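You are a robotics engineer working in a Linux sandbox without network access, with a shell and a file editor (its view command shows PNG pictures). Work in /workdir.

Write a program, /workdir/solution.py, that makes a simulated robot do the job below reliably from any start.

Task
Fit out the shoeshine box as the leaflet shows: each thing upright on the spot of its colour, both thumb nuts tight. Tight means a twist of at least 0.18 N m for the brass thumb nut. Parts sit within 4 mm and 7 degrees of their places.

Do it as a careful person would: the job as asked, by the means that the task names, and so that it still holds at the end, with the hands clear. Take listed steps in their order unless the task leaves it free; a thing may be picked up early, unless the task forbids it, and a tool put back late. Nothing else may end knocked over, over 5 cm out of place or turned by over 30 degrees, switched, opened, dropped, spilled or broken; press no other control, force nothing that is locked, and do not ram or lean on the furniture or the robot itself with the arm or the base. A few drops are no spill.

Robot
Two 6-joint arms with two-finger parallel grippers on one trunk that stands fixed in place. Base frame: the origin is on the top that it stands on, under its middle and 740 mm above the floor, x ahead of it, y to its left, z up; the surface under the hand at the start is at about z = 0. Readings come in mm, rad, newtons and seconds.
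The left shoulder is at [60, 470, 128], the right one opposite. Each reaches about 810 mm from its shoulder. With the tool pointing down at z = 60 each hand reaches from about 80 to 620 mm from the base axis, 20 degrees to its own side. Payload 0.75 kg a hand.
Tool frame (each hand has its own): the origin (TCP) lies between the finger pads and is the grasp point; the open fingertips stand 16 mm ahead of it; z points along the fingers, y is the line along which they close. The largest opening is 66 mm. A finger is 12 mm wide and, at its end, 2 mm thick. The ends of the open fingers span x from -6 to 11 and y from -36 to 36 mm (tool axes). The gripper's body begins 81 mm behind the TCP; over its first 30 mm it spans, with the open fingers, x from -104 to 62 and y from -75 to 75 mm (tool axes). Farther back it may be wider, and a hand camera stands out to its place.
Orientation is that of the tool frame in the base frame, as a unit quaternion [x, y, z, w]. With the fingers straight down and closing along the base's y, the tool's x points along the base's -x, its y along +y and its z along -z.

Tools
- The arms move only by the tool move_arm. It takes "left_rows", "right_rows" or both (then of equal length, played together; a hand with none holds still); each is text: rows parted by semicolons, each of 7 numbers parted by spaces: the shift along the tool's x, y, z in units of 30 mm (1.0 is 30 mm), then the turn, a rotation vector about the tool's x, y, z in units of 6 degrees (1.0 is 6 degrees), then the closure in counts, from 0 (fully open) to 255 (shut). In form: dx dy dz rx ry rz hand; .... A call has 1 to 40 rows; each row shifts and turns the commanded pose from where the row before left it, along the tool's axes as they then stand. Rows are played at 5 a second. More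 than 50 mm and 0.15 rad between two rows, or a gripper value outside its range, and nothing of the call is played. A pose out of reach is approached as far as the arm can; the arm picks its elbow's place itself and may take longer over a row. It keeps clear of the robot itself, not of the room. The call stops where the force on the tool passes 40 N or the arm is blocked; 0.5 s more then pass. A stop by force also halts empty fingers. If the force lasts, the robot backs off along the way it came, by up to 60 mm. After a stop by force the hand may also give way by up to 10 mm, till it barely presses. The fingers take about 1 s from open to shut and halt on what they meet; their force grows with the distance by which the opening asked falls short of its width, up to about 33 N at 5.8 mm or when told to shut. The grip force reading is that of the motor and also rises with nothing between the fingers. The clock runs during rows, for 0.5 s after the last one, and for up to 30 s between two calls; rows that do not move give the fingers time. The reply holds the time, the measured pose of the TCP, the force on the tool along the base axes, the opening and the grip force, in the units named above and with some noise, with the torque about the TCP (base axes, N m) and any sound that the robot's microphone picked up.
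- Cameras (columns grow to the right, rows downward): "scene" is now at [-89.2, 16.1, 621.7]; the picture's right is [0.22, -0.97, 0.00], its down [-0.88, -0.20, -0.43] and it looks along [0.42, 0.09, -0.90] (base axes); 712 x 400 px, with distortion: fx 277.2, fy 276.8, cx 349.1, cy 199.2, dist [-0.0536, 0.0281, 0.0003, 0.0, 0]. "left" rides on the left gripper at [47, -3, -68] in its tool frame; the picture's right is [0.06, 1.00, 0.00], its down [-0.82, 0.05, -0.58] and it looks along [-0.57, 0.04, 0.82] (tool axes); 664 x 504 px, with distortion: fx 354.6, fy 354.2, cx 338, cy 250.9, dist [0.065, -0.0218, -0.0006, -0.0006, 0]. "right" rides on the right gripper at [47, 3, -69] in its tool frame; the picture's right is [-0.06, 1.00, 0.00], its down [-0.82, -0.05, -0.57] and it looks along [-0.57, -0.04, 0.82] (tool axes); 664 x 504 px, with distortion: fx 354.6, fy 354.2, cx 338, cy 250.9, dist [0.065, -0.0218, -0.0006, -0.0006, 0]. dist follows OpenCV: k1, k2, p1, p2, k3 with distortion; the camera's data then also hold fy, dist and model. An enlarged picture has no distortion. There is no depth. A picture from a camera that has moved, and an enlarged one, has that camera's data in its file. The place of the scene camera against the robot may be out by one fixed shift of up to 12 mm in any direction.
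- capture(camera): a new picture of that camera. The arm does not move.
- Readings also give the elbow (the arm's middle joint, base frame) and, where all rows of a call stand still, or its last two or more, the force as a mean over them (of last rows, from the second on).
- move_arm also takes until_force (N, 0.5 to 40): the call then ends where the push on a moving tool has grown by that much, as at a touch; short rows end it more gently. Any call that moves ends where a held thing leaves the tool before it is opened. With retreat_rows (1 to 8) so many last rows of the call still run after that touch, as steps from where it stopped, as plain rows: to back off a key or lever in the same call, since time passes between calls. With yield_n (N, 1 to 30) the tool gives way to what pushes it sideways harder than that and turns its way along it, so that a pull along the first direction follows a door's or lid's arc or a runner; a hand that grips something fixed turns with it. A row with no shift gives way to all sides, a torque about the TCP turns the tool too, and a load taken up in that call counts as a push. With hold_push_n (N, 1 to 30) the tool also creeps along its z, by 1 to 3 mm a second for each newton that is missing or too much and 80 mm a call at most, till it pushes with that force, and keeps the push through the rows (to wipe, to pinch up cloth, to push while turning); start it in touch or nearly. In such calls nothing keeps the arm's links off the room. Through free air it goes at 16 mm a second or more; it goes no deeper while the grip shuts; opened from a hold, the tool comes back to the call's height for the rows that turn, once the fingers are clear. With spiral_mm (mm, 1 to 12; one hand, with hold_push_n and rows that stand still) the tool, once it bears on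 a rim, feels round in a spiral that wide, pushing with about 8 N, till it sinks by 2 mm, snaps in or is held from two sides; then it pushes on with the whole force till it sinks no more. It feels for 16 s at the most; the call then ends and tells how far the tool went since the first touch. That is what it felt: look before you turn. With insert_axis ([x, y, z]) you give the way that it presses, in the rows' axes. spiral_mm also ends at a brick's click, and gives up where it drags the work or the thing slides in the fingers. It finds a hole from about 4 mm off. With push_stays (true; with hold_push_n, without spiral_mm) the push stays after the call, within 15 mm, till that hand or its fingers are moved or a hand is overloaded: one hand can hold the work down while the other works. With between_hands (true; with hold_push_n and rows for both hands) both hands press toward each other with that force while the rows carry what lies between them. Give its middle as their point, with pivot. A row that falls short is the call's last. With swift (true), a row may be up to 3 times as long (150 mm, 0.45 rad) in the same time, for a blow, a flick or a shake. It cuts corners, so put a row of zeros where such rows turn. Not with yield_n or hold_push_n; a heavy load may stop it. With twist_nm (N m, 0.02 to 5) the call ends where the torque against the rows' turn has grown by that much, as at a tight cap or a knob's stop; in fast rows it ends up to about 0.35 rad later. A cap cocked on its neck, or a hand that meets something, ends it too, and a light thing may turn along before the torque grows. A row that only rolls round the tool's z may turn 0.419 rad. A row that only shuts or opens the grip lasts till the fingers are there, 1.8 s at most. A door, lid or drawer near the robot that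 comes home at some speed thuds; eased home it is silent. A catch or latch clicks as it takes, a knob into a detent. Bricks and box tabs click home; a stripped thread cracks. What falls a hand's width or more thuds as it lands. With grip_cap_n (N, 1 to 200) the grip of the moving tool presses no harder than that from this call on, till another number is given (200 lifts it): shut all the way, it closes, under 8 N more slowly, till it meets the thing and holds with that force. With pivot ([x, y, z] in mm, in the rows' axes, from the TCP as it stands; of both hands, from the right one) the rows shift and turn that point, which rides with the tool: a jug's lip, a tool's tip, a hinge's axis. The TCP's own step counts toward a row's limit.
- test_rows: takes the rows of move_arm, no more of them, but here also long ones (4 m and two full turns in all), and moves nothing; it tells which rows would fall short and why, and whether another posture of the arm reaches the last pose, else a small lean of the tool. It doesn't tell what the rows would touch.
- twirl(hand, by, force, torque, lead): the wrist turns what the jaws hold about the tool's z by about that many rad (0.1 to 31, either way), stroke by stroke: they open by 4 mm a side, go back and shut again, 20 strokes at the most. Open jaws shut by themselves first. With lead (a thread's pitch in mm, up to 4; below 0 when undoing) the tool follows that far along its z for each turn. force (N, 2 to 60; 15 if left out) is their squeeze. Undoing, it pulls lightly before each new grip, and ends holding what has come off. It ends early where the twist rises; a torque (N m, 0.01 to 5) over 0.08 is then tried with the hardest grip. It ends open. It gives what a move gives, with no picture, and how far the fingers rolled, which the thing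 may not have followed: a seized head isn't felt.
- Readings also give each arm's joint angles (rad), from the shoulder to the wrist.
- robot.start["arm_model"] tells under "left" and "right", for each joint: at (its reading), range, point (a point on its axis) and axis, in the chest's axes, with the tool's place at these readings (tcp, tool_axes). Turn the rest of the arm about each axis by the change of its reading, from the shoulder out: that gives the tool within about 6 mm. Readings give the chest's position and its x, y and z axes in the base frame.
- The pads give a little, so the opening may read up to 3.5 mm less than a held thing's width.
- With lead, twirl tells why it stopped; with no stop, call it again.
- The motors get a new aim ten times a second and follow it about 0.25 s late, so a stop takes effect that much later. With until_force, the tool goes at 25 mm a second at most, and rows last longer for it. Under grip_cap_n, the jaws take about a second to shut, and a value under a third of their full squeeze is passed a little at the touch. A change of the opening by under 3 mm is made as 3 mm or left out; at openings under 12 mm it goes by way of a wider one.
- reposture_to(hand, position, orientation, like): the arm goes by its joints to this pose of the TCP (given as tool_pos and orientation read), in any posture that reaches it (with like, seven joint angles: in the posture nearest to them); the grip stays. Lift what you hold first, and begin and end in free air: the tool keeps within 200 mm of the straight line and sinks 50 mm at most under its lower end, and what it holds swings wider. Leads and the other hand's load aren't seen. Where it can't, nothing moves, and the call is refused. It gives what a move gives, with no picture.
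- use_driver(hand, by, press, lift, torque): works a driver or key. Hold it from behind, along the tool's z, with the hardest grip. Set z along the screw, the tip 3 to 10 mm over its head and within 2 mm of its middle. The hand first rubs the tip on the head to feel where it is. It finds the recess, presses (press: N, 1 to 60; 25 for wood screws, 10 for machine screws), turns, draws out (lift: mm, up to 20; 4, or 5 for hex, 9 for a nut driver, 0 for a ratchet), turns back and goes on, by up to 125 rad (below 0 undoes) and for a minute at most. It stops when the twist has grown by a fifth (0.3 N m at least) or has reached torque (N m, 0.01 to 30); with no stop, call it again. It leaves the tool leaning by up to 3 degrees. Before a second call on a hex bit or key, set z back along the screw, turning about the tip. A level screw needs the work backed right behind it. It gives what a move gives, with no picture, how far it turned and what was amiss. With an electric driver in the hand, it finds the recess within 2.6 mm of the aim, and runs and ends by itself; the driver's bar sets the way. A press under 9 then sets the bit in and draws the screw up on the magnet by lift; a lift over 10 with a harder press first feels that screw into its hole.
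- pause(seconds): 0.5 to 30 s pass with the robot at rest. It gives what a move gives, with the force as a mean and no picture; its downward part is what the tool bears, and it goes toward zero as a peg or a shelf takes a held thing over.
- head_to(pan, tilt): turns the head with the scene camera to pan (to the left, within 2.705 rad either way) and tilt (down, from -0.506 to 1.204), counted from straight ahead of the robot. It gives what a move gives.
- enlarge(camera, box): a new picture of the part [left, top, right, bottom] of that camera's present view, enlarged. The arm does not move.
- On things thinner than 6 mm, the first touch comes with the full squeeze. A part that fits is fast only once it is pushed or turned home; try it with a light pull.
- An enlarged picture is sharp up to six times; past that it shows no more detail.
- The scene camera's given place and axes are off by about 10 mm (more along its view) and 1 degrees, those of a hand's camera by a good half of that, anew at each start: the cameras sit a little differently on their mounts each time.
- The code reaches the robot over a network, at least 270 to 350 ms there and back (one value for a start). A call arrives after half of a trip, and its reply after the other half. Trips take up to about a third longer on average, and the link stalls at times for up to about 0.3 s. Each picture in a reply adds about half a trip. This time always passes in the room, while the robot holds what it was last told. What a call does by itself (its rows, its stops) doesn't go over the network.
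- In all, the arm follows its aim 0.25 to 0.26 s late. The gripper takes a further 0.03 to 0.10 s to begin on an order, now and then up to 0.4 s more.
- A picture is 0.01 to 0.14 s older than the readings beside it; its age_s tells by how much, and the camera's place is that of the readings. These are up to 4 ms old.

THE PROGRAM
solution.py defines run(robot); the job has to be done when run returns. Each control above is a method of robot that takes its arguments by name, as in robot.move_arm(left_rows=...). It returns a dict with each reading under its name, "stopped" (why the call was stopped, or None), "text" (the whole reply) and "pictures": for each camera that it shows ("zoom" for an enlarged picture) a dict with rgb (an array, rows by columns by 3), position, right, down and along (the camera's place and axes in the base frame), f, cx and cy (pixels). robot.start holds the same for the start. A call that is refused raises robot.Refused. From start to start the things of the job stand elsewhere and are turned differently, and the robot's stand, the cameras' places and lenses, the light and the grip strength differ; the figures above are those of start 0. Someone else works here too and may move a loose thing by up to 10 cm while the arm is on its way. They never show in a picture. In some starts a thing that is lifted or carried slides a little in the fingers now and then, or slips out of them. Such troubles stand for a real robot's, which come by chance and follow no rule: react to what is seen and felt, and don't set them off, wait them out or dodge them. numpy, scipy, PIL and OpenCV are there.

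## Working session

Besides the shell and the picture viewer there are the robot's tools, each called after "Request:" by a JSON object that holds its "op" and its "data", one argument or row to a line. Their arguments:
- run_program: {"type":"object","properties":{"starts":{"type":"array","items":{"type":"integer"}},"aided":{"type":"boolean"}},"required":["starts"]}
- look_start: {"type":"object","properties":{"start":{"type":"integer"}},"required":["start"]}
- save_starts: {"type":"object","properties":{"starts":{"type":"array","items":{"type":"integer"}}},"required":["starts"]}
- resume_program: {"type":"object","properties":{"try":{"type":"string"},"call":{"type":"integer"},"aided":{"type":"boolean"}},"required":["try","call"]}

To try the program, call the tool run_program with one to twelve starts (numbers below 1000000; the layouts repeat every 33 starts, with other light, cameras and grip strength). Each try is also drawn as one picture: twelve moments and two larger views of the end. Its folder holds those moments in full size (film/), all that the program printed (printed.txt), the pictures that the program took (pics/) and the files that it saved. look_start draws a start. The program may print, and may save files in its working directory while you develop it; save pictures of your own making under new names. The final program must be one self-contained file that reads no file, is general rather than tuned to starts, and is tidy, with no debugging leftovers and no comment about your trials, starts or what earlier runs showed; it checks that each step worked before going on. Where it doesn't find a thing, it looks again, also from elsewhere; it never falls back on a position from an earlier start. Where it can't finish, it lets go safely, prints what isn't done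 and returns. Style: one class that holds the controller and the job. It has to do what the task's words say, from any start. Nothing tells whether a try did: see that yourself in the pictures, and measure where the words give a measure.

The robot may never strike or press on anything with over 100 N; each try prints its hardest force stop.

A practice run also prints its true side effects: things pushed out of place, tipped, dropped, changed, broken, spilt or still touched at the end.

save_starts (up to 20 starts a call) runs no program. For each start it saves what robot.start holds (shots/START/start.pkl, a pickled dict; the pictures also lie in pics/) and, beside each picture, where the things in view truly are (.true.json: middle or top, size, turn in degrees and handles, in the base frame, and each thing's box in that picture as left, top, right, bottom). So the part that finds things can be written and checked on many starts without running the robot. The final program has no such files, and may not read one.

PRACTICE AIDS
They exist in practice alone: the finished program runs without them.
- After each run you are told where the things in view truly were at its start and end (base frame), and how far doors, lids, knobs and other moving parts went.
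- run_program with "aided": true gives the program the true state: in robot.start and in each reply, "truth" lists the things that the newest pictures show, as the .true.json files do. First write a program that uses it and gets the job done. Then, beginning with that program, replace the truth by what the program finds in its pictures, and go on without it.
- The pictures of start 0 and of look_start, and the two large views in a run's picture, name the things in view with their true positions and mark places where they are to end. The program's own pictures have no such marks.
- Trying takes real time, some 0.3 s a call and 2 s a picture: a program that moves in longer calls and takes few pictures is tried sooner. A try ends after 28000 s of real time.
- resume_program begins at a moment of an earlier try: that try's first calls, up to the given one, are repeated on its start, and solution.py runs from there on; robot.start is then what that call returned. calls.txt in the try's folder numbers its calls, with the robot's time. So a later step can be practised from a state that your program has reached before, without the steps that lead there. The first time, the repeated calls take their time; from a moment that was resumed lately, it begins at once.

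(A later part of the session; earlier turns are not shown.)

```bash
cd /workdir/src; cat -n p4_control.py
```

```text
     1	# ---------------------------------------------------------------------------- the job
     2	
     3	ROW_UNITS = np.array([30, 30, 30] + [math.radians(6)] * 3)
     4	ARM_DOUBT = np.array([0.03] * 6 + [0.008] * 4 + [3] * 3 + [0.01] * 3 + [5] * 3 + [0.012] * 3)
     5	FIRM = (0.1, 0.1, 0.1, 0.001, 0.001, 0.001)
     6	IN_SLOT = (1, 0.5, 0.1, 0.01, 0.002, 0.006)
     7	NUDGED = (5, 5, 0, 0, 0, 0.03)
     8	CREEP = (0.3, 0.2, 0.3, 0.003, 0.02, 0.003)
     9	SLID = ((2.5, 0.5, 2.5, 0.01, 0.08, 0.01), (7, 1, 7, 0.03, 0.2, 0.03))
    10	TURNED = (12, 1, 12, 0.03, 0.5, 0.03)
    11	UPSET = ((4, 4, 0, 0, 0, 0.02), (4, 4, 8, 0.08, 0.08, 0.02))
    12	SLANT = 0.45  # The long divider comes in turned by this much, to pass the posts.
    13	PITCH, STROKE, TIGHT, WRIST_FRICTION = 1.25, 5.4, 0.18, 0.08
    14	
    15	
    16	class Trouble(Exception):
    17	    """A step did not go as planned."""
    18	
    19	
    20	class ShoeshineJob:
    21	    """Controls both arms and works through the leaflet."""
    22	
    23	    def __init__(self, robot):
    24	        self.robot = robot
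    25	        start = robot.start
    26	        sizes = dict(jitter=6, scene=6, left=22, right=22)
    27	        names = list(KINDS) + [hand + " fingers" for hand in HANDS]
    28	        sizes.update(dict.fromkeys(names, 6))
    29	        ends = np.cumsum(list(sizes.values()))
    30	        self.slot = {name: np.arange(end - sizes[name], end) for name, end in zip(sizes, ends)}
    31	        self.state, self.doubt = np.zeros(ends[-1]), np.zeros((ends[-1], ends[-1]))
    32	        self.things, self.arms, self.done = {}, {}, []
    33	        self.missing, self.handled, self.failures = set(PLAINEST_FIRST), set(), Counter()
    34	        self.edges, self.overview = np.array([640, 560]), None
    35	        self.forget("scene", (10, 10, 14, 0.015, 0.015, 0.015))
    36	        for name in PLAINEST_FIRST:
    37	            self.note(name, None, np.eye(4), FIRM)
    38	        for name, seat in IN_HOLDER.items():
    39	            self.note(name, "holder", seat, IN_SLOT)
    40	        for hand in HANDS:
    41	            tool = self.read_pose(start, hand)
    42	            self.arms[hand] = SimpleNamespace(
    43	                shoulder=np.add(start["arm_model"][hand]["point"][1], start["chest position"]),
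    44	                mount=inverse(tool) @ camera_pose(start["pictures"][hand]),
    45	                aim=tool, goal=tool, bias=np.zeros(6), closure=0, in_step=True,
    46	                joints=None, opening=None, held=None, origin=None)
    47	            self.forget(hand, ARM_DOUBT)
    48	            self.note(hand + " fingers", hand, np.eye(4), FIRM)
    49	        self.read(start)
    50	
    51	    # ------------------------------------------------------------------------ what is where
    52	
    53	    def forget(self, name, spread):
    54	        slot = self.slot[name]
    55	        self.state[slot] = self.doubt[slot] = self.doubt[:, slot] = 0
    56	        self.doubt[slot, slot] = np.square(spread)
    57	
    58	    def loosen(self, name, spread):
    59	        """Allows for an unseen shift and turn; for a held thing, along and about the pads."""
    60	        slot = self.slot[name]
    61	        moves = np.eye(len(slot)) * spread
    62	        if name in KINDS and self.things[name].parent in HANDS:
    63	            pads = inverse(self.things[name].pose) @ PADS
    64	            moves = np.array([untwist(pads @ twist(1e-3 * move) @ inverse(pads)) * 1e3
    65	                              for move in moves])
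    66	        self.doubt[np.ix_(slot, slot)] += moves.T @ moves
    67	
    68	    def note(self, name, parent, pose, spread):
    69	        """Notes a thing's pose in a hand, in the box or, with no parent, on the table."""
    70	        self.things[name] = SimpleNamespace(parent=parent, pose=pose)
    71	        self.forget(name, spread)
    72	
    73	    def hand_over(self, name, parent, spread):
    74	        """Notes that a thing now rides with another parent, from where it is."""
    75	        self.note(name, parent, inverse(self.where(parent)) @ self.where(name), spread)
    76	
    77	    def where(self, name, state=None):
    78	        """The true pose of a thing or a tool."""
    79	        state = self.state if state is None else state
    80	        if name is None:
    81	            return np.eye(4)
    82	        if name in HANDS:
    83	            return self.frames(name, self.arms[name].joints, state)[2]
    84	        thing = self.things[name]
    85	        return self.where(thing.parent, state) @ thing.pose @ twist(state[self.slot[name]])
    86	
    87	    def solids(self, name):
    88	        if name in KINDS:
    89	            return KINDS[name].solids
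    90	        return finger_solids(round(self.arms[self.things[name].parent].opening, 1))
    91	
    92	    def riders(self, name):
    93	        """The things that stand in the holder or the box, with their poses there."""
    94	        return {other: thing.pose @ twist(self.state[self.slot[other]])
    95	                for other, thing in self.things.items()
    96	                if thing.parent == name and other not in self.missing}
    97	
    98	    def frames(self, hand, joints, state=None):
    99	        """The true frames of an arm's links when its joints read so."""
   100	        errors = (self.state if state is None else state)[self.slot[hand]]
   101	        base = shift(*self.arms[hand].shoulder) @ twist(errors[10:16])
   102	        return [base @ link for link in links((0, 0, 0), joints + joint_errors(errors, joints))]
   103	
   104	    def solve(self, hand, tool):
   105	        """The joint readings at which the tool truly has this pose; None if out of reach."""
   106	        errors = self.state[self.slot[hand]]
   107	        base = shift(*self.arms[hand].shoulder) @ twist(errors[10:16])
   108	        true = joints_for(np.zeros(3), inverse(base) @ tool)
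   109	        joints = true - joint_errors(errors, true - errors[:6])
   110	        return joints if (joints > LOWEST).all() and (joints < HIGHEST).all() else None
   111	
   112	    def bodies(self, without=(), state=None):
   113	        """All known things and the robot, as (pose, solids)."""
   114	        gone = self.missing | set(without) & set(HANDS)
   115	        bodies = [(self.where(name, state), self.solids(name)) for name, thing in self.things.items()
   116	                  if name not in without and not gone & {name, thing.parent}]
   117	        for hand, arm in self.arms.items():
   118	            bodies.append((shift(*arm.shoulder[:2]), ARM_BASE))
   119	            if hand not in without:
   120	                bodies += zip(self.frames(hand, arm.joints, state), (LINK, LINK, HAND_BODY))
   121	        return bodies + [(np.eye(4), POLE)]
   122	
   123	    # ------------------------------------------------------------------------ looking
   124	
   125	    def snap(self, camera, around=None):
   126	        """A new view; with around, one that is enlarged on these points."""
   127	        if around is None:
   128	            reply = self.robot.capture(camera=camera)
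   129	        else:
   130	            wide = self.overview
   131	            pixels = project(wide, apply(inverse(self.eye(wide)), around))
   132	            size = np.array(wide.rgb.shape[1::-1])
   133	            half = np.clip((np.ptp(pixels, axis=0) / size).max() * 0.55, 0.09, 0.49) * size
   134	            middle = np.clip((pixels.min(0) + pixels.max(0)) / 2, half, size - half - 1)
   135	            box = np.r_[middle - half, middle + half].round().astype(int).tolist()
   136	            reply = self.robot.enlarge(camera=camera, box=box)
   137	        view = make_view(camera, next(iter(reply["pictures"].values())))
   138	        self.forget("jitter", (0.1, 0.1, 0.1, 0.0004, 0.0004, 0.0004))
   139	        if camera in HANDS:
   140	            arm = self.arms[camera]
   141	            arm.joints = joints_for(arm.shoulder, view.pose @ inverse(arm.mount))
   142	            self.loosen(camera, 0.004 * ARM_DOUBT)
   143	        return view
   144	
   145	    def eye(self, view, state=None):
   146	        """The true pose of the camera that took the latest view."""
   147	        state = self.state if state is None else state
   148	        errors = state[self.slot[view.camera]][-6:] + state[self.slot["jitter"]]
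   149	        if view.camera in HANDS:
   150	            return self.where(view.camera, state) @ self.arms[view.camera].mount @ twist(errors)
   151	        return view.pose @ twist(errors)
   152	
   153	    def seen(self, view, name):
   154	        """A thing's pose before a camera, and how that changes with each number of the state."""
   155	        pose = inverse(self.eye(view)) @ self.where(name)
   156	        chain = {"jitter", view.camera, name, self.things[name].parent} - {None}
   157	        slope = np.zeros((6, len(self.state)))
   158	        for index in np.concatenate([self.slot[link] for link in chain]):
   159	            state = self.state.copy()
   160	            state[index] += 1e-5
   161	            slope[:, index] = untwist(inverse(self.eye(view, state) @ pose)
   162	                                      @ self.where(name, state)) / 1e-5
   163	        return pose, slope
   164	
   165	    def fit(self, view, name):
   166	        """Fits a thing's edges in a view, without taking the result in."""
   167	        def others(move):
   168	            state = self.state + gain @ move
   169	            back = inverse(self.eye(view, state))
   170	            return [(back @ pose, solids) for pose, solids in self.bodies([name, *riders], state)]
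   171	
   172	        riders = self.riders(name) if name == "holder" else {}
   173	        solids = self.solids(name) + [moved(body, pose) for rider, pose in riders.items()
   174	                                      for body in self.solids(rider)]
   175	        pose, slope = self.seen(view, name)
   176	        prior = slope @ self.doubt @ slope.T
   177	        gain = self.doubt @ slope.T @ np.linalg.inv(prior)
   178	        fit = track(view, pose, solids, prior, others)
   179	        if fit:
   180	            fit.change, fit.gained = gain @ fit.move, gain @ (prior - fit.covariance) @ gain.T
   181	            fit.merit = fit.share - 0.1 * max(0, fit.surprise - 3.5)
   182	        return fit
   183	
   184	    def measure(self, view, name, *spreads):
   185	        """Takes in what a view tells of a thing: True if seen, False if missed, None if hidden.
   186	
   187	        spreads tell how far it may have shifted unnoticed; that is believed if it fits better.
   188	        """
   189	        before, best = self.doubt, None
   190	        for spread in (0, *spreads):
   191	            self.doubt = before.copy()
   192	            self.loosen(name, spread)
   193	            fit = self.fit(view, name)
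   194	            if fit is None and best is None:
   195	                break
   196	            if fit and (best is None or fit.merit > best.merit + 0.07):
   197	                best, best.doubt = fit, self.doubt
   198	            if best.merit > 0.9:
   199	                break
   200	        self.doubt = before
   201	        if best is None or best.merit < 0.6:
   202	            return best and False
   203	        self.state += best.change
   204	        self.doubt = (best.doubt - (best.gained + best.gained.T) / 2
   205	                      + np.diag((0.02 * best.change) ** 2))
   206	        return True
   207	
   208	    def outline(self, *names):
   209	        return np.vstack([apply(self.where(name), body.corners)
   210	                          for name in names for body in self.solids(name)])
   211	
   212	    def zoom(self, *names):
   213	        return self.snap("scene", self.outline(*names))
   214	
   215	    # ------------------------------------------------------------------------ finding
   216	
   217	    def backdrop(self, view):
   218	        """A view's tints, and for each pixel the depth of what is known to be there."""
   219	        back = inverse(self.eye(view))
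   220	        bodies = [(back @ pose, solids) for pose, solids in self.bodies()]
   221	        size = view.rgb.shape[1::-1]
   222	        coarse = np.indices(np.add(size, 2) // 3).T * 3 + 1
   223	        depth = cast(view, bodies, coarse.reshape(-1, 2))[0].reshape(coarse.shape[:2])
   224	        depth = depth.astype(np.float32).repeat(3, 0).repeat(3, 1)[:size[1], :size[0]] * view.valid
   225	        table = list(product(range(0, 700, 12), range(-540, 580, 12), [0]))
   226	        table = project(view, apply(back, table))
   227	        return tints(view, table[sample(depth, table[None])[0] > 9e5]), depth
   228	
   229	    def find_edges(self, view):
   230	        """Sees where the table ends against the bluer wall, ahead and on the left."""
   231	        tint, depth = self.backdrop(view)
   232	        for axis, out, along in ((0, range(580, 860, 4), range(-540, 540, 10)),
   233	                                 (1, range(500, 800, 4), range(150, 640, 5))):
   234	            points = [[(a, b, 0) if axis == 0 else (b, a, 0) for b in along] for a in out]
   235	            pixels = project(view, apply(inverse(self.eye(view)), points))
   236	            blue = np.clip(sample(tint, pixels) @ (-1, 1, 0), 0, 0.1)
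   237	            free = sample(depth, pixels) > 9e5
   238	            steps = ((blue[6:] - blue[:-6]) * free[6:] * free[:-6]).sum(1)
   239	            if steps.max() > 0.5:
   240	                self.edges[axis] = out[steps.argmax() + 3]
   241	
   242	    def candidates(self, view, name):
   243	        """The free places on the table at which a view shows the colours of a missing thing."""
   244	        tint, depth = self.backdrop(view)
   245	        back = inverse(self.eye(view))
   246	        taken = height_maps(self.bodies(HANDS), self.edges + 60)[0][::2, ::2] > 3
   247	        grid = MAP_CORNER + 2 * MAP_CELL * np.indices(taken.shape[::-1]).T
   248	        taken |= ((grid < (TABLE_NEAR, self.edges[1] - TABLE_WIDTH)) | (grid > self.edges + 60)).any(2)
   249	
   250	        @lru_cache(maxsize=None)
   251	        def shows(colour, z):
   252	            seen = apply(back, np.dstack([grid, np.full(taken.shape, z)]))
   253	            pixels = project(view, seen)
   254	            behind = sample(depth, pixels)
   255	            trust = (behind > seen[..., 2] - 5) * (seen[..., 2] > 20) * np.where(behind > 9e5, 1, 0.5)
   256	            return 0.25 + trust * (likeness(sample(tint, pixels), colour) - 0.25)
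   257	
   258	        riders = self.riders(name)
   259	        marks = [(colour, apply(pose, inside), apply(pose, np.reshape(outside, (-1, 3))))
   260	                 for member, pose in {name: np.eye(4), **riders}.items()
   261	                 for colour, inside, outside in KINDS[member].marks]
   262	        return best_places(marks, 1 if riders else len(KINDS[name].turns), shows, taken)
   263	
   264	    def suppose(self, view, name, pose):
   265	        """Notes a thing near a pose: known across the camera's ray, and so only as well as that."""
   266	        rough = not KINDS[name].round
   267	        self.missing.discard(name)
   268	        self.note(name, None, pose, (300, 300, 0.1, 0.002, 0.002, 0.001 + 0.04 * rough))
   269	        seen, slope = self.seen(view, name)
   270	        across = np.c_[np.eye(2), -seen[:2, 3] / seen[2, 3]] @ seen[:3, :3] @ slope[:3]
   271	        link = across @ self.doubt
   272	        self.doubt = self.doubt - link.T @ np.linalg.solve(
   273	            link @ across.T + (3.5 + 1.5 * rough) ** 2 * np.eye(2), link)
   274	
   275	    def find_in_seats(self, view, name):
   276	        """Searches the seats and slots in which a thing may have come to stand."""
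   277	        for parent, seat in self.berths(name):
   278	            self.note(name, parent, seat, UPSET[1])
   279	            close = self.zoom(name) if view.camera == "scene" else view
   280	            fit = self.fit(close, name)
   281	            if fit and fit.merit > 0.72 and len(fit.edges.found) > 30:
   282	                self.missing.discard(name)
   283	                return self.measure(close, name)
   284	        return False
   285	
   286	    def find(self, view, name):
   287	        """Searches a view for a missing thing: by its colours first, then by its edges."""
   288	        if name in self.handled and self.find_in_seats(view, name):
   289	            return
   290	        state, doubt, best = self.state, self.doubt, None
   291	        places = self.candidates(view, name)
   292	        for score, pose in places:
   293	            if best and score < places[0][0] - 0.15:
   294	                break
   295	            self.state, self.doubt = state.copy(), doubt.copy()
   296	            self.suppose(view, name, pose)
   297	            close = self.zoom(name) if view.camera == "scene" else view
   298	            fit = self.fit(close, name)
   299	            if fit and fit.merit > max(0.6, 1.25 - score) and (not best or fit.merit + score > best[0]):
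   300	                best = fit.merit + score, pose, close
   301	        self.state, self.doubt = state, doubt
   302	        self.missing.add(name)
   303	        if best:
   304	            self.suppose(view, name, best[1])
   305	            self.measure(best[2], name)
   306	
   307	    def look_for_missing(self, view):
   308	        for _ in range(2):
   309	            count = len(self.missing)
   310	            for name in sorted(self.missing, key=[*PLAINEST_FIRST, *IN_HOLDER].index):
   311	                self.find(view, name)
   312	            if len(self.missing) == count:
   313	                break
   314	
   315	    def take_stock(self):
   316	        """Checks from the head that all on the table still stands there, and finds what doesn't."""
   317	        view = self.overview = self.snap("scene")
   318	        for name in PLAINEST_FIRST:
   319	            if name not in self.missing and self.things[name].parent is None:
   320	                fit = self.fit(view, name)
   321	                if fit and fit.merit < 0.6 and self.measure(self.zoom(name), name, NUDGED) is False:
   322	                    self.missing.add(name)
   323	        self.look_for_missing(view)
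   324	
   325	    def review(self):
   326	        """Checks from the head that the things done are still in their seats."""
   327	        view = self.zoom("box")
   328	        self.measure(view, "box", NUDGED)
   329	        for name in list(self.done):
   330	            fit = self.fit(view, name)
   331	            if fit and fit.merit < 0.6 and self.measure(view, name, *UPSET) and not self.is_seated(name):
   332	                self.done.remove(name)
   333	
   334	    # ------------------------------------------------------------------------ moving
   335	
   336	    @staticmethod
   337	    def read_pose(reply, hand):
   338	        pose = shift(*reply[hand + "_tool_pos"])
   339	        pose[:3, :3] = Rotation.from_quat(reply[hand + "_orientation"]).as_matrix()
   340	        return pose
   341	
   342	    def read(self, reply):
   343	        self.reply = reply
   344	        for hand, arm in self.arms.items():
   345	            arm.joints = joints_for(arm.shoulder, self.read_pose(reply, hand))
   346	            arm.opening = reply[hand + "_opening"]
   347	
   348	    def resync(self, hand):
   349	        """After a stop, or a row that fell short, the robot aims at about where the tool is."""
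   350	        arm = self.arms[hand]
   351	        arm.aim = arm.goal = self.read_pose(self.reply, hand)
   352	        arm.bias, arm.in_step = np.zeros(6), False
   353	
   354	    def fall_in(self, hand):
   355	        """Tells the robot its aim outright, since rows only add to whatever aim it has."""
   356	        arm = self.arms[hand]
   357	        with suppress(self.robot.Refused):
   358	            self.read(self.robot.reposture_to(
   359	                hand=hand, position=arm.aim[:3, 3].tolist(), like=self.reply[hand + "_joint angles"],
   360	                orientation=Rotation.from_matrix(arm.aim[:3, :3]).as_quat().tolist()))
   361	            arm.in_step = not self.reply["stopped"]
   362	
   363	    def send(self, hand, aims, **options):
   364	        """Plays these aims as rows; False if the robot stopped on the way."""
   365	        arm, rows = self.arms[hand], []
   366	        for aim in aims:
   367	            way = untwist(inverse(arm.aim) @ aim)
   368	            rolls = np.abs(way / ROW_UNITS)[:5].max() < 2e-4
   369	            count = int(max(np.linalg.norm(way[:3]) / 45,
   370	                            np.linalg.norm(way[3:]) / (0.41 if rolls else 0.14))) + 1
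   371	            for left in range(count, 0, -1):
   372	                row = (untwist(inverse(arm.aim) @ aim) / left / ROW_UNITS).round(4)
   373	                row[:5] *= not rolls
   374	                arm.aim = arm.aim @ twist(row * ROW_UNITS)
   375	                rows.append(" ".join(f"{value:.4f}" for value in row) + f" {arm.closure}")
   376	        for first in range(0, len(rows), 40):
   377	            self.read(self.robot.move_arm(**{hand + "_rows": ";".join(rows[first:first + 40])},
   378	                                          **options))
   379	            if self.reply["stopped"] or "out of reach" in self.reply["text"]:
   380	                self.resync(hand)
   381	                return False
   382	        return True
   383	
   384	    def play(self, hand, path):
   385	        """Moves through these joint readings, aiming beside them by the arm's present bias."""
   386	        arm = self.arms[hand]
   387	        goals = [links(arm.shoulder, joints)[2] for joints in path + path[-1:]]
   388	        arm.goal = goals[-1]
   389	        return self.send(hand, [shift(*goal[:3, 3]) @ twist(arm.bias) @ shift(*-goal[:3, 3]) @ goal
   390	                                for goal in goals])
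   391	
   392	    def go(self, hand, path):
   393	        if not self.play(hand, path):
   394	            raise Trouble(f"the {hand} hand fell short: {self.reply['stopped'] or 'out of reach'}")
   395	
   396	    def correct(self, hand, gain=1.0, height=True):
   397	        """Adds to the bias what sag and friction have kept the tool short of its last goal."""
   398	        arm = self.arms[hand]
   399	        now = links(arm.shoulder, arm.joints)[2]
   400	        miss = np.r_[arm.goal[:3, 3] - now[:3, 3], 0.8 * untwist(arm.goal @ inverse(now))[3:]]
   401	        miss[2] *= 0.8 * height
   402	        limit = np.array([7, 7, 22, 0.035, 0.035, 0.035])
   403	        arm.bias = np.clip(arm.bias + gain * miss, -limit, limit)
   404	
   405	    def reach(self, hand, tool):
   406	        joints = self.solve(hand, tool)
   407	        if joints is None:
   408	            raise Trouble(f"the {hand} arm cannot reach")
   409	        return joints
   410	
   411	    def line(self, hand, start, end, pace):
   412	        """The joint readings along a straight line between two tool poses."""
   413	        way = untwist(inverse(start) @ end)
   414	        count = int(max(np.linalg.norm(way[:3]), 250 * np.linalg.norm(way[3:])) / pace) + 1
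   415	        return [self.reach(hand, slerp(start, end, (k + 1) / count)) for k in range(count)]
   416	
   417	    def glide(self, hand, tool, pace=10.0):
   418	        self.go(hand, self.line(hand, self.where(hand), tool, pace))
   419	
   420	    def error(self, hand, tool):
   421	        """How far the fingertips, or the thing they hold, are beside and above their place."""
   422	        held = self.arms[hand].held
   423	        now = self.where(hand)
   424	        points = (apply(inverse(now) @ self.where(held), KINDS[held].skin) if held
   425	                  else apply(FINGERTIP, [(0, -25, 0), (0, 25, 0)]))
   426	        miss = apply(now, points) - apply(tool, points)
   427	        return np.hypot(miss[:, 0], miss[:, 1]).max(), miss[:, 2].mean()
   428	
   429	    def lead(self, hand, tool):
   430	        """How far above a pose the last goal lay."""
   431	        arm = self.arms[hand]
   432	        return self.error(hand, tool)[1] + arm.goal[2, 3] - links(arm.shoulder, arm.joints)[2][2, 3]
   433	
   434	    def circling(self, hand, tool, height, sway=1.0, pace=0.3):
   435	        """A path down onto a pose in small circles, which undo friction in joints and contacts."""
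   436	        waist, count = turn(z=self.arms[hand].joints[0]), max(12, int(height / pace))
   437	        path = []
   438	        for k in range(1, count + 1):
   439	            size, left = sway * min(1, k / 3, (count - k) / 7), count - k
   440	            aside = apply(waist, (1.6 * size * math.sin(1.3 * left),
   441	                                  2.6 * size * math.sin(0.95 * left), height * left / count))
   442	            path.append(self.reach(hand, shift(*tool[:3, 3] + aside)
   443	                                   @ turn(z=0.012 * size * math.sin(0.7 * left))
   444	                                   @ shift(*-tool[:3, 3]) @ tool))
   445	        return path
   446	
   447	    def shuffle(self, hand, tool, sway=1.0, pace=0.3):
   448	        self.go(hand, self.circling(hand, tool, self.lead(hand, tool), sway, pace))
   449	
   450	    def align(self, hand, tool, beside, above=2.5):
   451	        """Comes down onto a pose, better aimed each time, until the tool rests there."""
   452	        for attempt in range(6):
   453	            self.correct(hand, 1 if attempt < 2 else 0.6)
   454	            way = self.line(hand, self.where(hand), shift(z=8) @ tool, 10)
   455	            self.go(hand, way + self.circling(hand, tool, 8, pace=0.65))
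   456	            miss = self.error(hand, tool)
   457	            if max(miss[0] / beside, abs(miss[1]) / above) < 1 + attempt / 5:
   458	                break
   459	        self.correct(hand, 0.5)
   460	
   461	    def lower(self, hand, tool, steer=0.5, slack=0.8):
   462	        """Goes straight down to a pose in short moves; False if something holds the tool up."""
   463	        height, stalled = self.error(hand, tool)[1], 0
   464	        asked = min(height, self.lead(hand, tool))
   465	        while height > slack:
   466	            force = self.reply[hand + "_contact_force"][2]
   467	            if force > 20 or stalled > (3 if height < 1.8 else 8 if force > 9 else 16):
   468	                return height < 1.8
   469	            self.correct(hand, steer, height=False)
   470	            step = max(1.5, min(0.6 * height, 5 if stalled else 12)) + (height - asked > 1.5)
   471	            start, asked = shift(z=asked) @ tool, asked - step
   472	            if not self.play(hand, self.line(hand, start, shift(z=asked) @ tool, 4)):
   473	                return False
   474	            sunk, height = height - self.error(hand, tool)[1], self.error(hand, tool)[1]
   475	            stalled = stalled + step - sunk if sunk < 0.3 * step else 0
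   476	        return True
   477	
   478	    def spin(self, hand, angle, pace=0.4, **options):
   479	        """Turns the last joint alone by this angle; False if the turn was stopped."""
   480	        arm, count = self.arms[hand], math.ceil(abs(angle) / pace)
   481	        arm.goal = arm.goal @ turn(z=angle)
   482	        return self.send(hand, [arm.aim @ turn(z=angle * (k + 1) / count) for k in range(count)],
   483	                         **options)
   484	
   485	    def set_opening(self, hand, opening, wait=True):
   486	        arm = self.arms[hand]
   487	        arm.closure = int(np.interp(opening, *CLOSURES))
   488	        if wait:
   489	            self.send(hand, [arm.aim] * 2)
   490	
```

```bash
cd /workdir/src; cat -n p5_plan.py; cat p9_run.py
```

```text
     1	    # ------------------------------------------------------------------------ planning
     2	
     3	    def ground(self, hand, *without):
     4	        return height_maps(self.bodies((hand, *without)), self.edges)
     5	
     6	    def room(self, hand, joints, ground, opening, load=None, floor=1):
     7	        """The margin that arm, hand and load keep from everything at these joints."""
     8	        upper, fore, tool = self.frames(hand, joints)
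     9	        shoulder = self.arms[hand].shoulder
    10	        if math.dist(tool[:2, 3], shoulder[:2]) < 280:
    11	            x, y, z = apply(links(shoulder * (0, 0, 1), joints)[2], hand_skin(round(opening))).T
    12	            if (np.hypot(x, y) < np.interp(z, *KEEP_OUT)).any():
    13	                return 0
    14	        points = [apply(upper, UPPER_ARM_BACK), apply(fore, FOREARM_UNDERSIDE),
    15	                  apply(tool, hand_skin(round(opening)))]
    16	        if load is not None:
    17	            points.append(apply(tool, load))
    18	        return clearance(ground, np.vstack(points), floor)
    19	
    20	    def raised(self, hand, joints, height):
    21	        """A path that lifts the tool straight up and, at the end of its reach, from the shoulder."""
    22	        tool, path = self.frames(hand, joints)[2], [joints]
    23	        count = math.ceil(height / 20)
    24	        for k in range(1, count + 1):
    25	            step = self.solve(hand, shift(z=height * k / count) @ tool)
    26	            if step is None or np.abs(step - path[-1]).max() > 0.2:
    27	                step = path[-1] - (0, height / count / 520, 0, 0, 0, 0)
    28	            path.append(step)
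    29	        return path
    30	
    31	    @staticmethod
    32	    def sweep(start, end):
    33	        count = int(np.linalg.norm((end - start) * LEVERS) / 32) + 1
    34	        return [start + (end - start) * (k + 1) / count for k in range(count)]
    35	
    36	    def route(self, hand, goal, opening, margin):
    37	        """A clear path of joint readings: up, across, if need be drawn in or out, and down."""
    38	        arm = self.arms[hand]
    39	        ground, load = self.ground(hand), None
    40	        if arm.held:
    41	            load = apply(inverse(self.where(hand)) @ self.where(arm.held), KINDS[arm.held].skin)
    42	
    43	        def clear(path, least):
    44	            return all(self.room(hand, joints, ground, opening, load, 2 * least - 8) >= least
    45	                       for joints in path)
    46	
    47	        def climbs(joints):
    48	            least = min(self.room(hand, joints, ground, opening, load), 4)
    49	            paths = [self.raised(hand, joints, height) for height in (0, 30, 60, 100, 140, 190, 250)]
    50	            return [path for path in paths if clear(path[-1:], margin) and clear(path[1:], least)]
    51	
    52	        pairs = sorted(product(climbs(arm.joints), climbs(goal)),
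    53	                       key=lambda pair: len(pair[0]) + len(pair[1]))
    54	        for drawn, (up, down) in product((0, 0.3, -0.3, 0.6), pairs):
    55	            inward = np.array([0, -drawn, drawn, 0, 0, 0])
    56	            corners = [up[-1]] + [up[-1] + inward, down[-1] + inward] * (drawn != 0) + [down[-1]]
    57	            across = [joints for start, end in zip(corners, corners[1:])
    58	                      for joints in self.sweep(start, np.clip(end, LOWEST, HIGHEST))]
    59	            if clear(across[len(across) // 2:][:1], margin) and clear(across, margin):
    60	                return up[1:] + up[-1:] + across + down[::-1]
    61	        return None
    62	
    63	    def way_to(self, hand, tool, margins=(40, 26, 14, 8)):
    64	        """The path to a pose that keeps the widest of these margins; None if there is none."""
    65	        arm, goal = self.arms[hand], self.solve(hand, tool)
    66	        opening = max(arm.opening, np.interp(-arm.closure, np.negative(CLOSURES[1]), CLOSURES[0]))
    67	        paths = (self.route(hand, goal, opening, margin) for margin in margins if goal is not None)
    68	        return next(filter(None, paths), None)
    69	
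    70	    def follow(self, hand, path):
    71	        """Takes the hand along a path; if it is held up there, back the way it came."""
    72	        arm = self.arms[hand]
    73	        if path is None:
    74	            raise Trouble(f"the {hand} hand has no clear way")
    75	        if not arm.in_step:
    76	            self.fall_in(hand)
    77	        arm.bias = np.zeros(6)
    78	        if not self.play(hand, path):
    79	            reached = np.linalg.norm((path - arm.joints) * LEVERS, axis=1).argmin()
    80	            self.play(hand, path[reached::-1])
    81	            raise Trouble(f"the {hand} arm was held up on its way")
    82	
    83	    def travel(self, hand, tool, margins=(40, 26, 14, 8)):
    84	        self.follow(hand, self.way_to(hand, tool, margins))
    85	
    86	    def facing(self, hand, place, yaw=0.0, lean=0.0):
    87	        """The tool's turn, fingers down, leaning toward a heading counted from the shoulder's."""
    88	        x, y = np.subtract(place[:2], self.arms[hand].shoulder[:2])
    89	        return turn(z=math.atan2(y, x) + yaw) @ turn(y=np.pi - lean)
    90	
    91	    def viewpoint(self, hand, place, facing, distance, ground, margin=14):
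    92	        """The nearest clear tool pose, so turned, that has this place in the hand's picture."""
    93	        sight = self.arms[hand].mount @ turn(x=0.15)
    94	        for back in range(distance, distance + 160, 20):
    95	            tool = shift(*place) @ facing @ shift(*-apply(sight, (0, 0, back)))
    96	            joints = self.solve(hand, tool)
    97	            if joints is not None and self.room(hand, joints, ground, 66) >= margin:
    98	                return tool
    99	        return None
   100	
   101	    def park(self, hand):
   102	        side = np.sign(self.arms[hand].shoulder[1])
   103	        place = self.arms[hand].shoulder + (250, -20 * side, 160)
   104	        tool = shift(*place) @ self.facing(hand, place)
   105	        if np.linalg.norm(self.where(hand)[:3, 3] - place) > 40:
   106	            self.travel(hand, tool)
   107	
   108	    def strain(self, hand, tool, ground, opening, rise):
   109	        """How awkward a tool pose is that has to be reached from rise above it."""
   110	        low = self.solve(hand, tool)
   111	        high = None if low is None else self.solve(hand, shift(z=rise) @ tool)
   112	        room = 0 if high is None else self.room(hand, low, ground, opening)
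   113	        if not room or not self.room(hand, high, ground, opening):
   114	            return np.inf
   115	        cramped = max(0, (175 - math.dist(tool[:2, 3], self.arms[hand].shoulder[:2])) / 3,
   116	                      115 - math.hypot(*tool[:2, 3]))
   117	        play = min(np.min([low, high] - LOWEST), np.min(HIGHEST - [low, high]))
   118	        return (9 / room ** 2 + (cramped / 8) ** 2 + 0.015 / play ** 2
   119	                + 10 * max(0, 0.9 - min(low[2], high[2])) ** 2
   120	                + 1.5 * (np.pi - tilt_of(tool)) ** 2 + 0.03 * low[5] ** 2 + 0.3 * low[3] ** 2)
   121	
   122	    def strains(self, hand, name, pose, grasp, ground, seating):
   123	        """The strain with which a grasp serves a thing at a pose, for each turn that is alike."""
   124	        sort = KINDS[name]
   125	        opening = sort.width + (7 if seating else 12)
   126	        rise = sort.gates[0] + 20 if seating else max(sort.top - sort.tip + 24, 36)
   127	        return [self.strain(hand, pose @ spin @ grasp, ground, opening, rise) for spin in sort.turns]
   128	
   129	    def vacant(self, name, parent, seats):
   130	        """Those of these seats in the box or the holder that no thing of this sort has taken."""
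   131	        taken = [pose[:3, 3] for other, pose in self.riders(parent).items()
   132	                 if other != name and (parent == "holder" or KINDS[other] is KINDS[name])]
   133	        return [(parent, seat) for seat in seats
   134	                if all(np.linalg.norm(seat[:3, 3] - place) > 15 for place in taken)]
   135	
   136	    def berths(self, name):
   137	        """The free seats in the box and, for a divider, the free slots in the holder."""
   138	        slots = self.vacant(name, "holder", IN_HOLDER.values()) if name in IN_HOLDER else []
   139	        return [place for place in slots + self.vacant(name, "box", KINDS[name].seats)
   140	                if place[0] not in self.missing]
   141	
   142	    def home(self, name):
   143	        """The thing's seat. Of two, the right one is filled first, by way of the left if need be."""
   144	        seats = self.vacant(name, "box", KINDS[name].seats)
   145	        if self.on_stud(name):
   146	            return min(seats, key=lambda place: np.linalg.norm(place[1] - self.in_box(name)))
   147	        first = max if KINDS[name] is NUT else min
   148	        return first(seats, key=lambda place: (self.where("box") @ place[1])[1, 3])
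   149	
   150	    def on_stud(self, name):
   151	        return KINDS[name] is NUT and self.things[name].parent == "box"
   152	
   153	    def stops(self, name):
   154	        """Where a thing may be set down in between: a slot, or table room that both arms reach."""
   155	        sort = KINDS[name]
   156	        if name in IN_HOLDER:
   157	            return self.berths(name)
   158	        maps, spots = height_maps(self.bodies((name, *HANDS)), self.edges), []
   159	        for x, y, yaw in product(range(110, 480, 20), range(-300, 320, 20),
   160	                                 (0,) if sort.round else (0, 0.8, 1.6, 2.4)):
   161	            pose = shift(x, y) @ turn(z=yaw)
   162	            room = clearance(maps, apply(pose, sort.skin), -1)
   163	            if room >= 14:
   164	                spots.append((math.hypot(x - 60, 470 + abs(y)) - 6 * room, pose))
   165	        chosen = []
   166	        for _, pose in sorted(spots, key=lambda spot: spot[0]):
   167	            if all(np.linalg.norm(pose[:2, 3] - other[:2, 3]) > 50 for other in chosen):
   168	                chosen.append(pose)
   169	        return [(None, pose) for pose in chosen[:6]]
   170	
   171	    def plan(self, name):
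   172	        """Chooses hand and grasp for a thing, and whether it goes to its seat or to a stop first."""
   173	        sort, home = KINDS[name], self.home(name)
   174	        ground = height_maps(self.bodies((name, *HANDS)), self.edges)
   175	        ways = list(product(HANDS, range(len(sort.grasps))))
   176	        leans = np.array([np.pi - tilt_of(sort.grasps[k]) for _, k in ways])
   177	        levers = np.array([sort.grasps[k][0, 3] * (not sort.round) for _, k in ways])
   178	        extra = (levers / 90) ** 2 + [1.5 * self.failures[name, hand, k] for hand, k in ways]
   179	
   180	        def survey(pose, seating):
   181	            return np.array([self.strains(hand, name, pose, sort.grasps[k], ground, seating)
   182	                             for hand, k in ways])
   183	
   184	        takes = survey(self.where(name), False)
   185	        puts = (survey(self.where("box") @ home[1], True).min(1) + extra
   186	                + 30 * leans * (sort is NUT) + (levers / 80) ** 6)
   187	        costs, stops = takes.min(1) + puts, []
   188	        detours = np.full(len(ways), np.inf)
   189	        for parent, seat in self.stops(name) if costs.min() > 2.5 and not self.on_stud(name) else ():
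   190	            there = survey(self.where(parent) @ seat, parent == "box").min(1)
   191	            stops.append((parent, seat, (there + puts).min()))
   192	            detours = np.minimum(detours, takes.min(1) + there + extra + stops[-1][2] + 1)
   193	        direct = costs.min() <= detours.min()
   194	        costs = costs if direct else detours
   195	        hand, k = ways[costs.argmin()]
   196	        return SimpleNamespace(
   197	            name=name, hand=hand, way=k, direct=direct, places=[(*home, 0)] if direct else stops,
   198	            cost=costs.min(), grasp=sort.turns[takes[costs.argmin()].argmin()] @ sort.grasps[k])
   199	


def run(robot):
    ShoeshineJob(robot).run()
```

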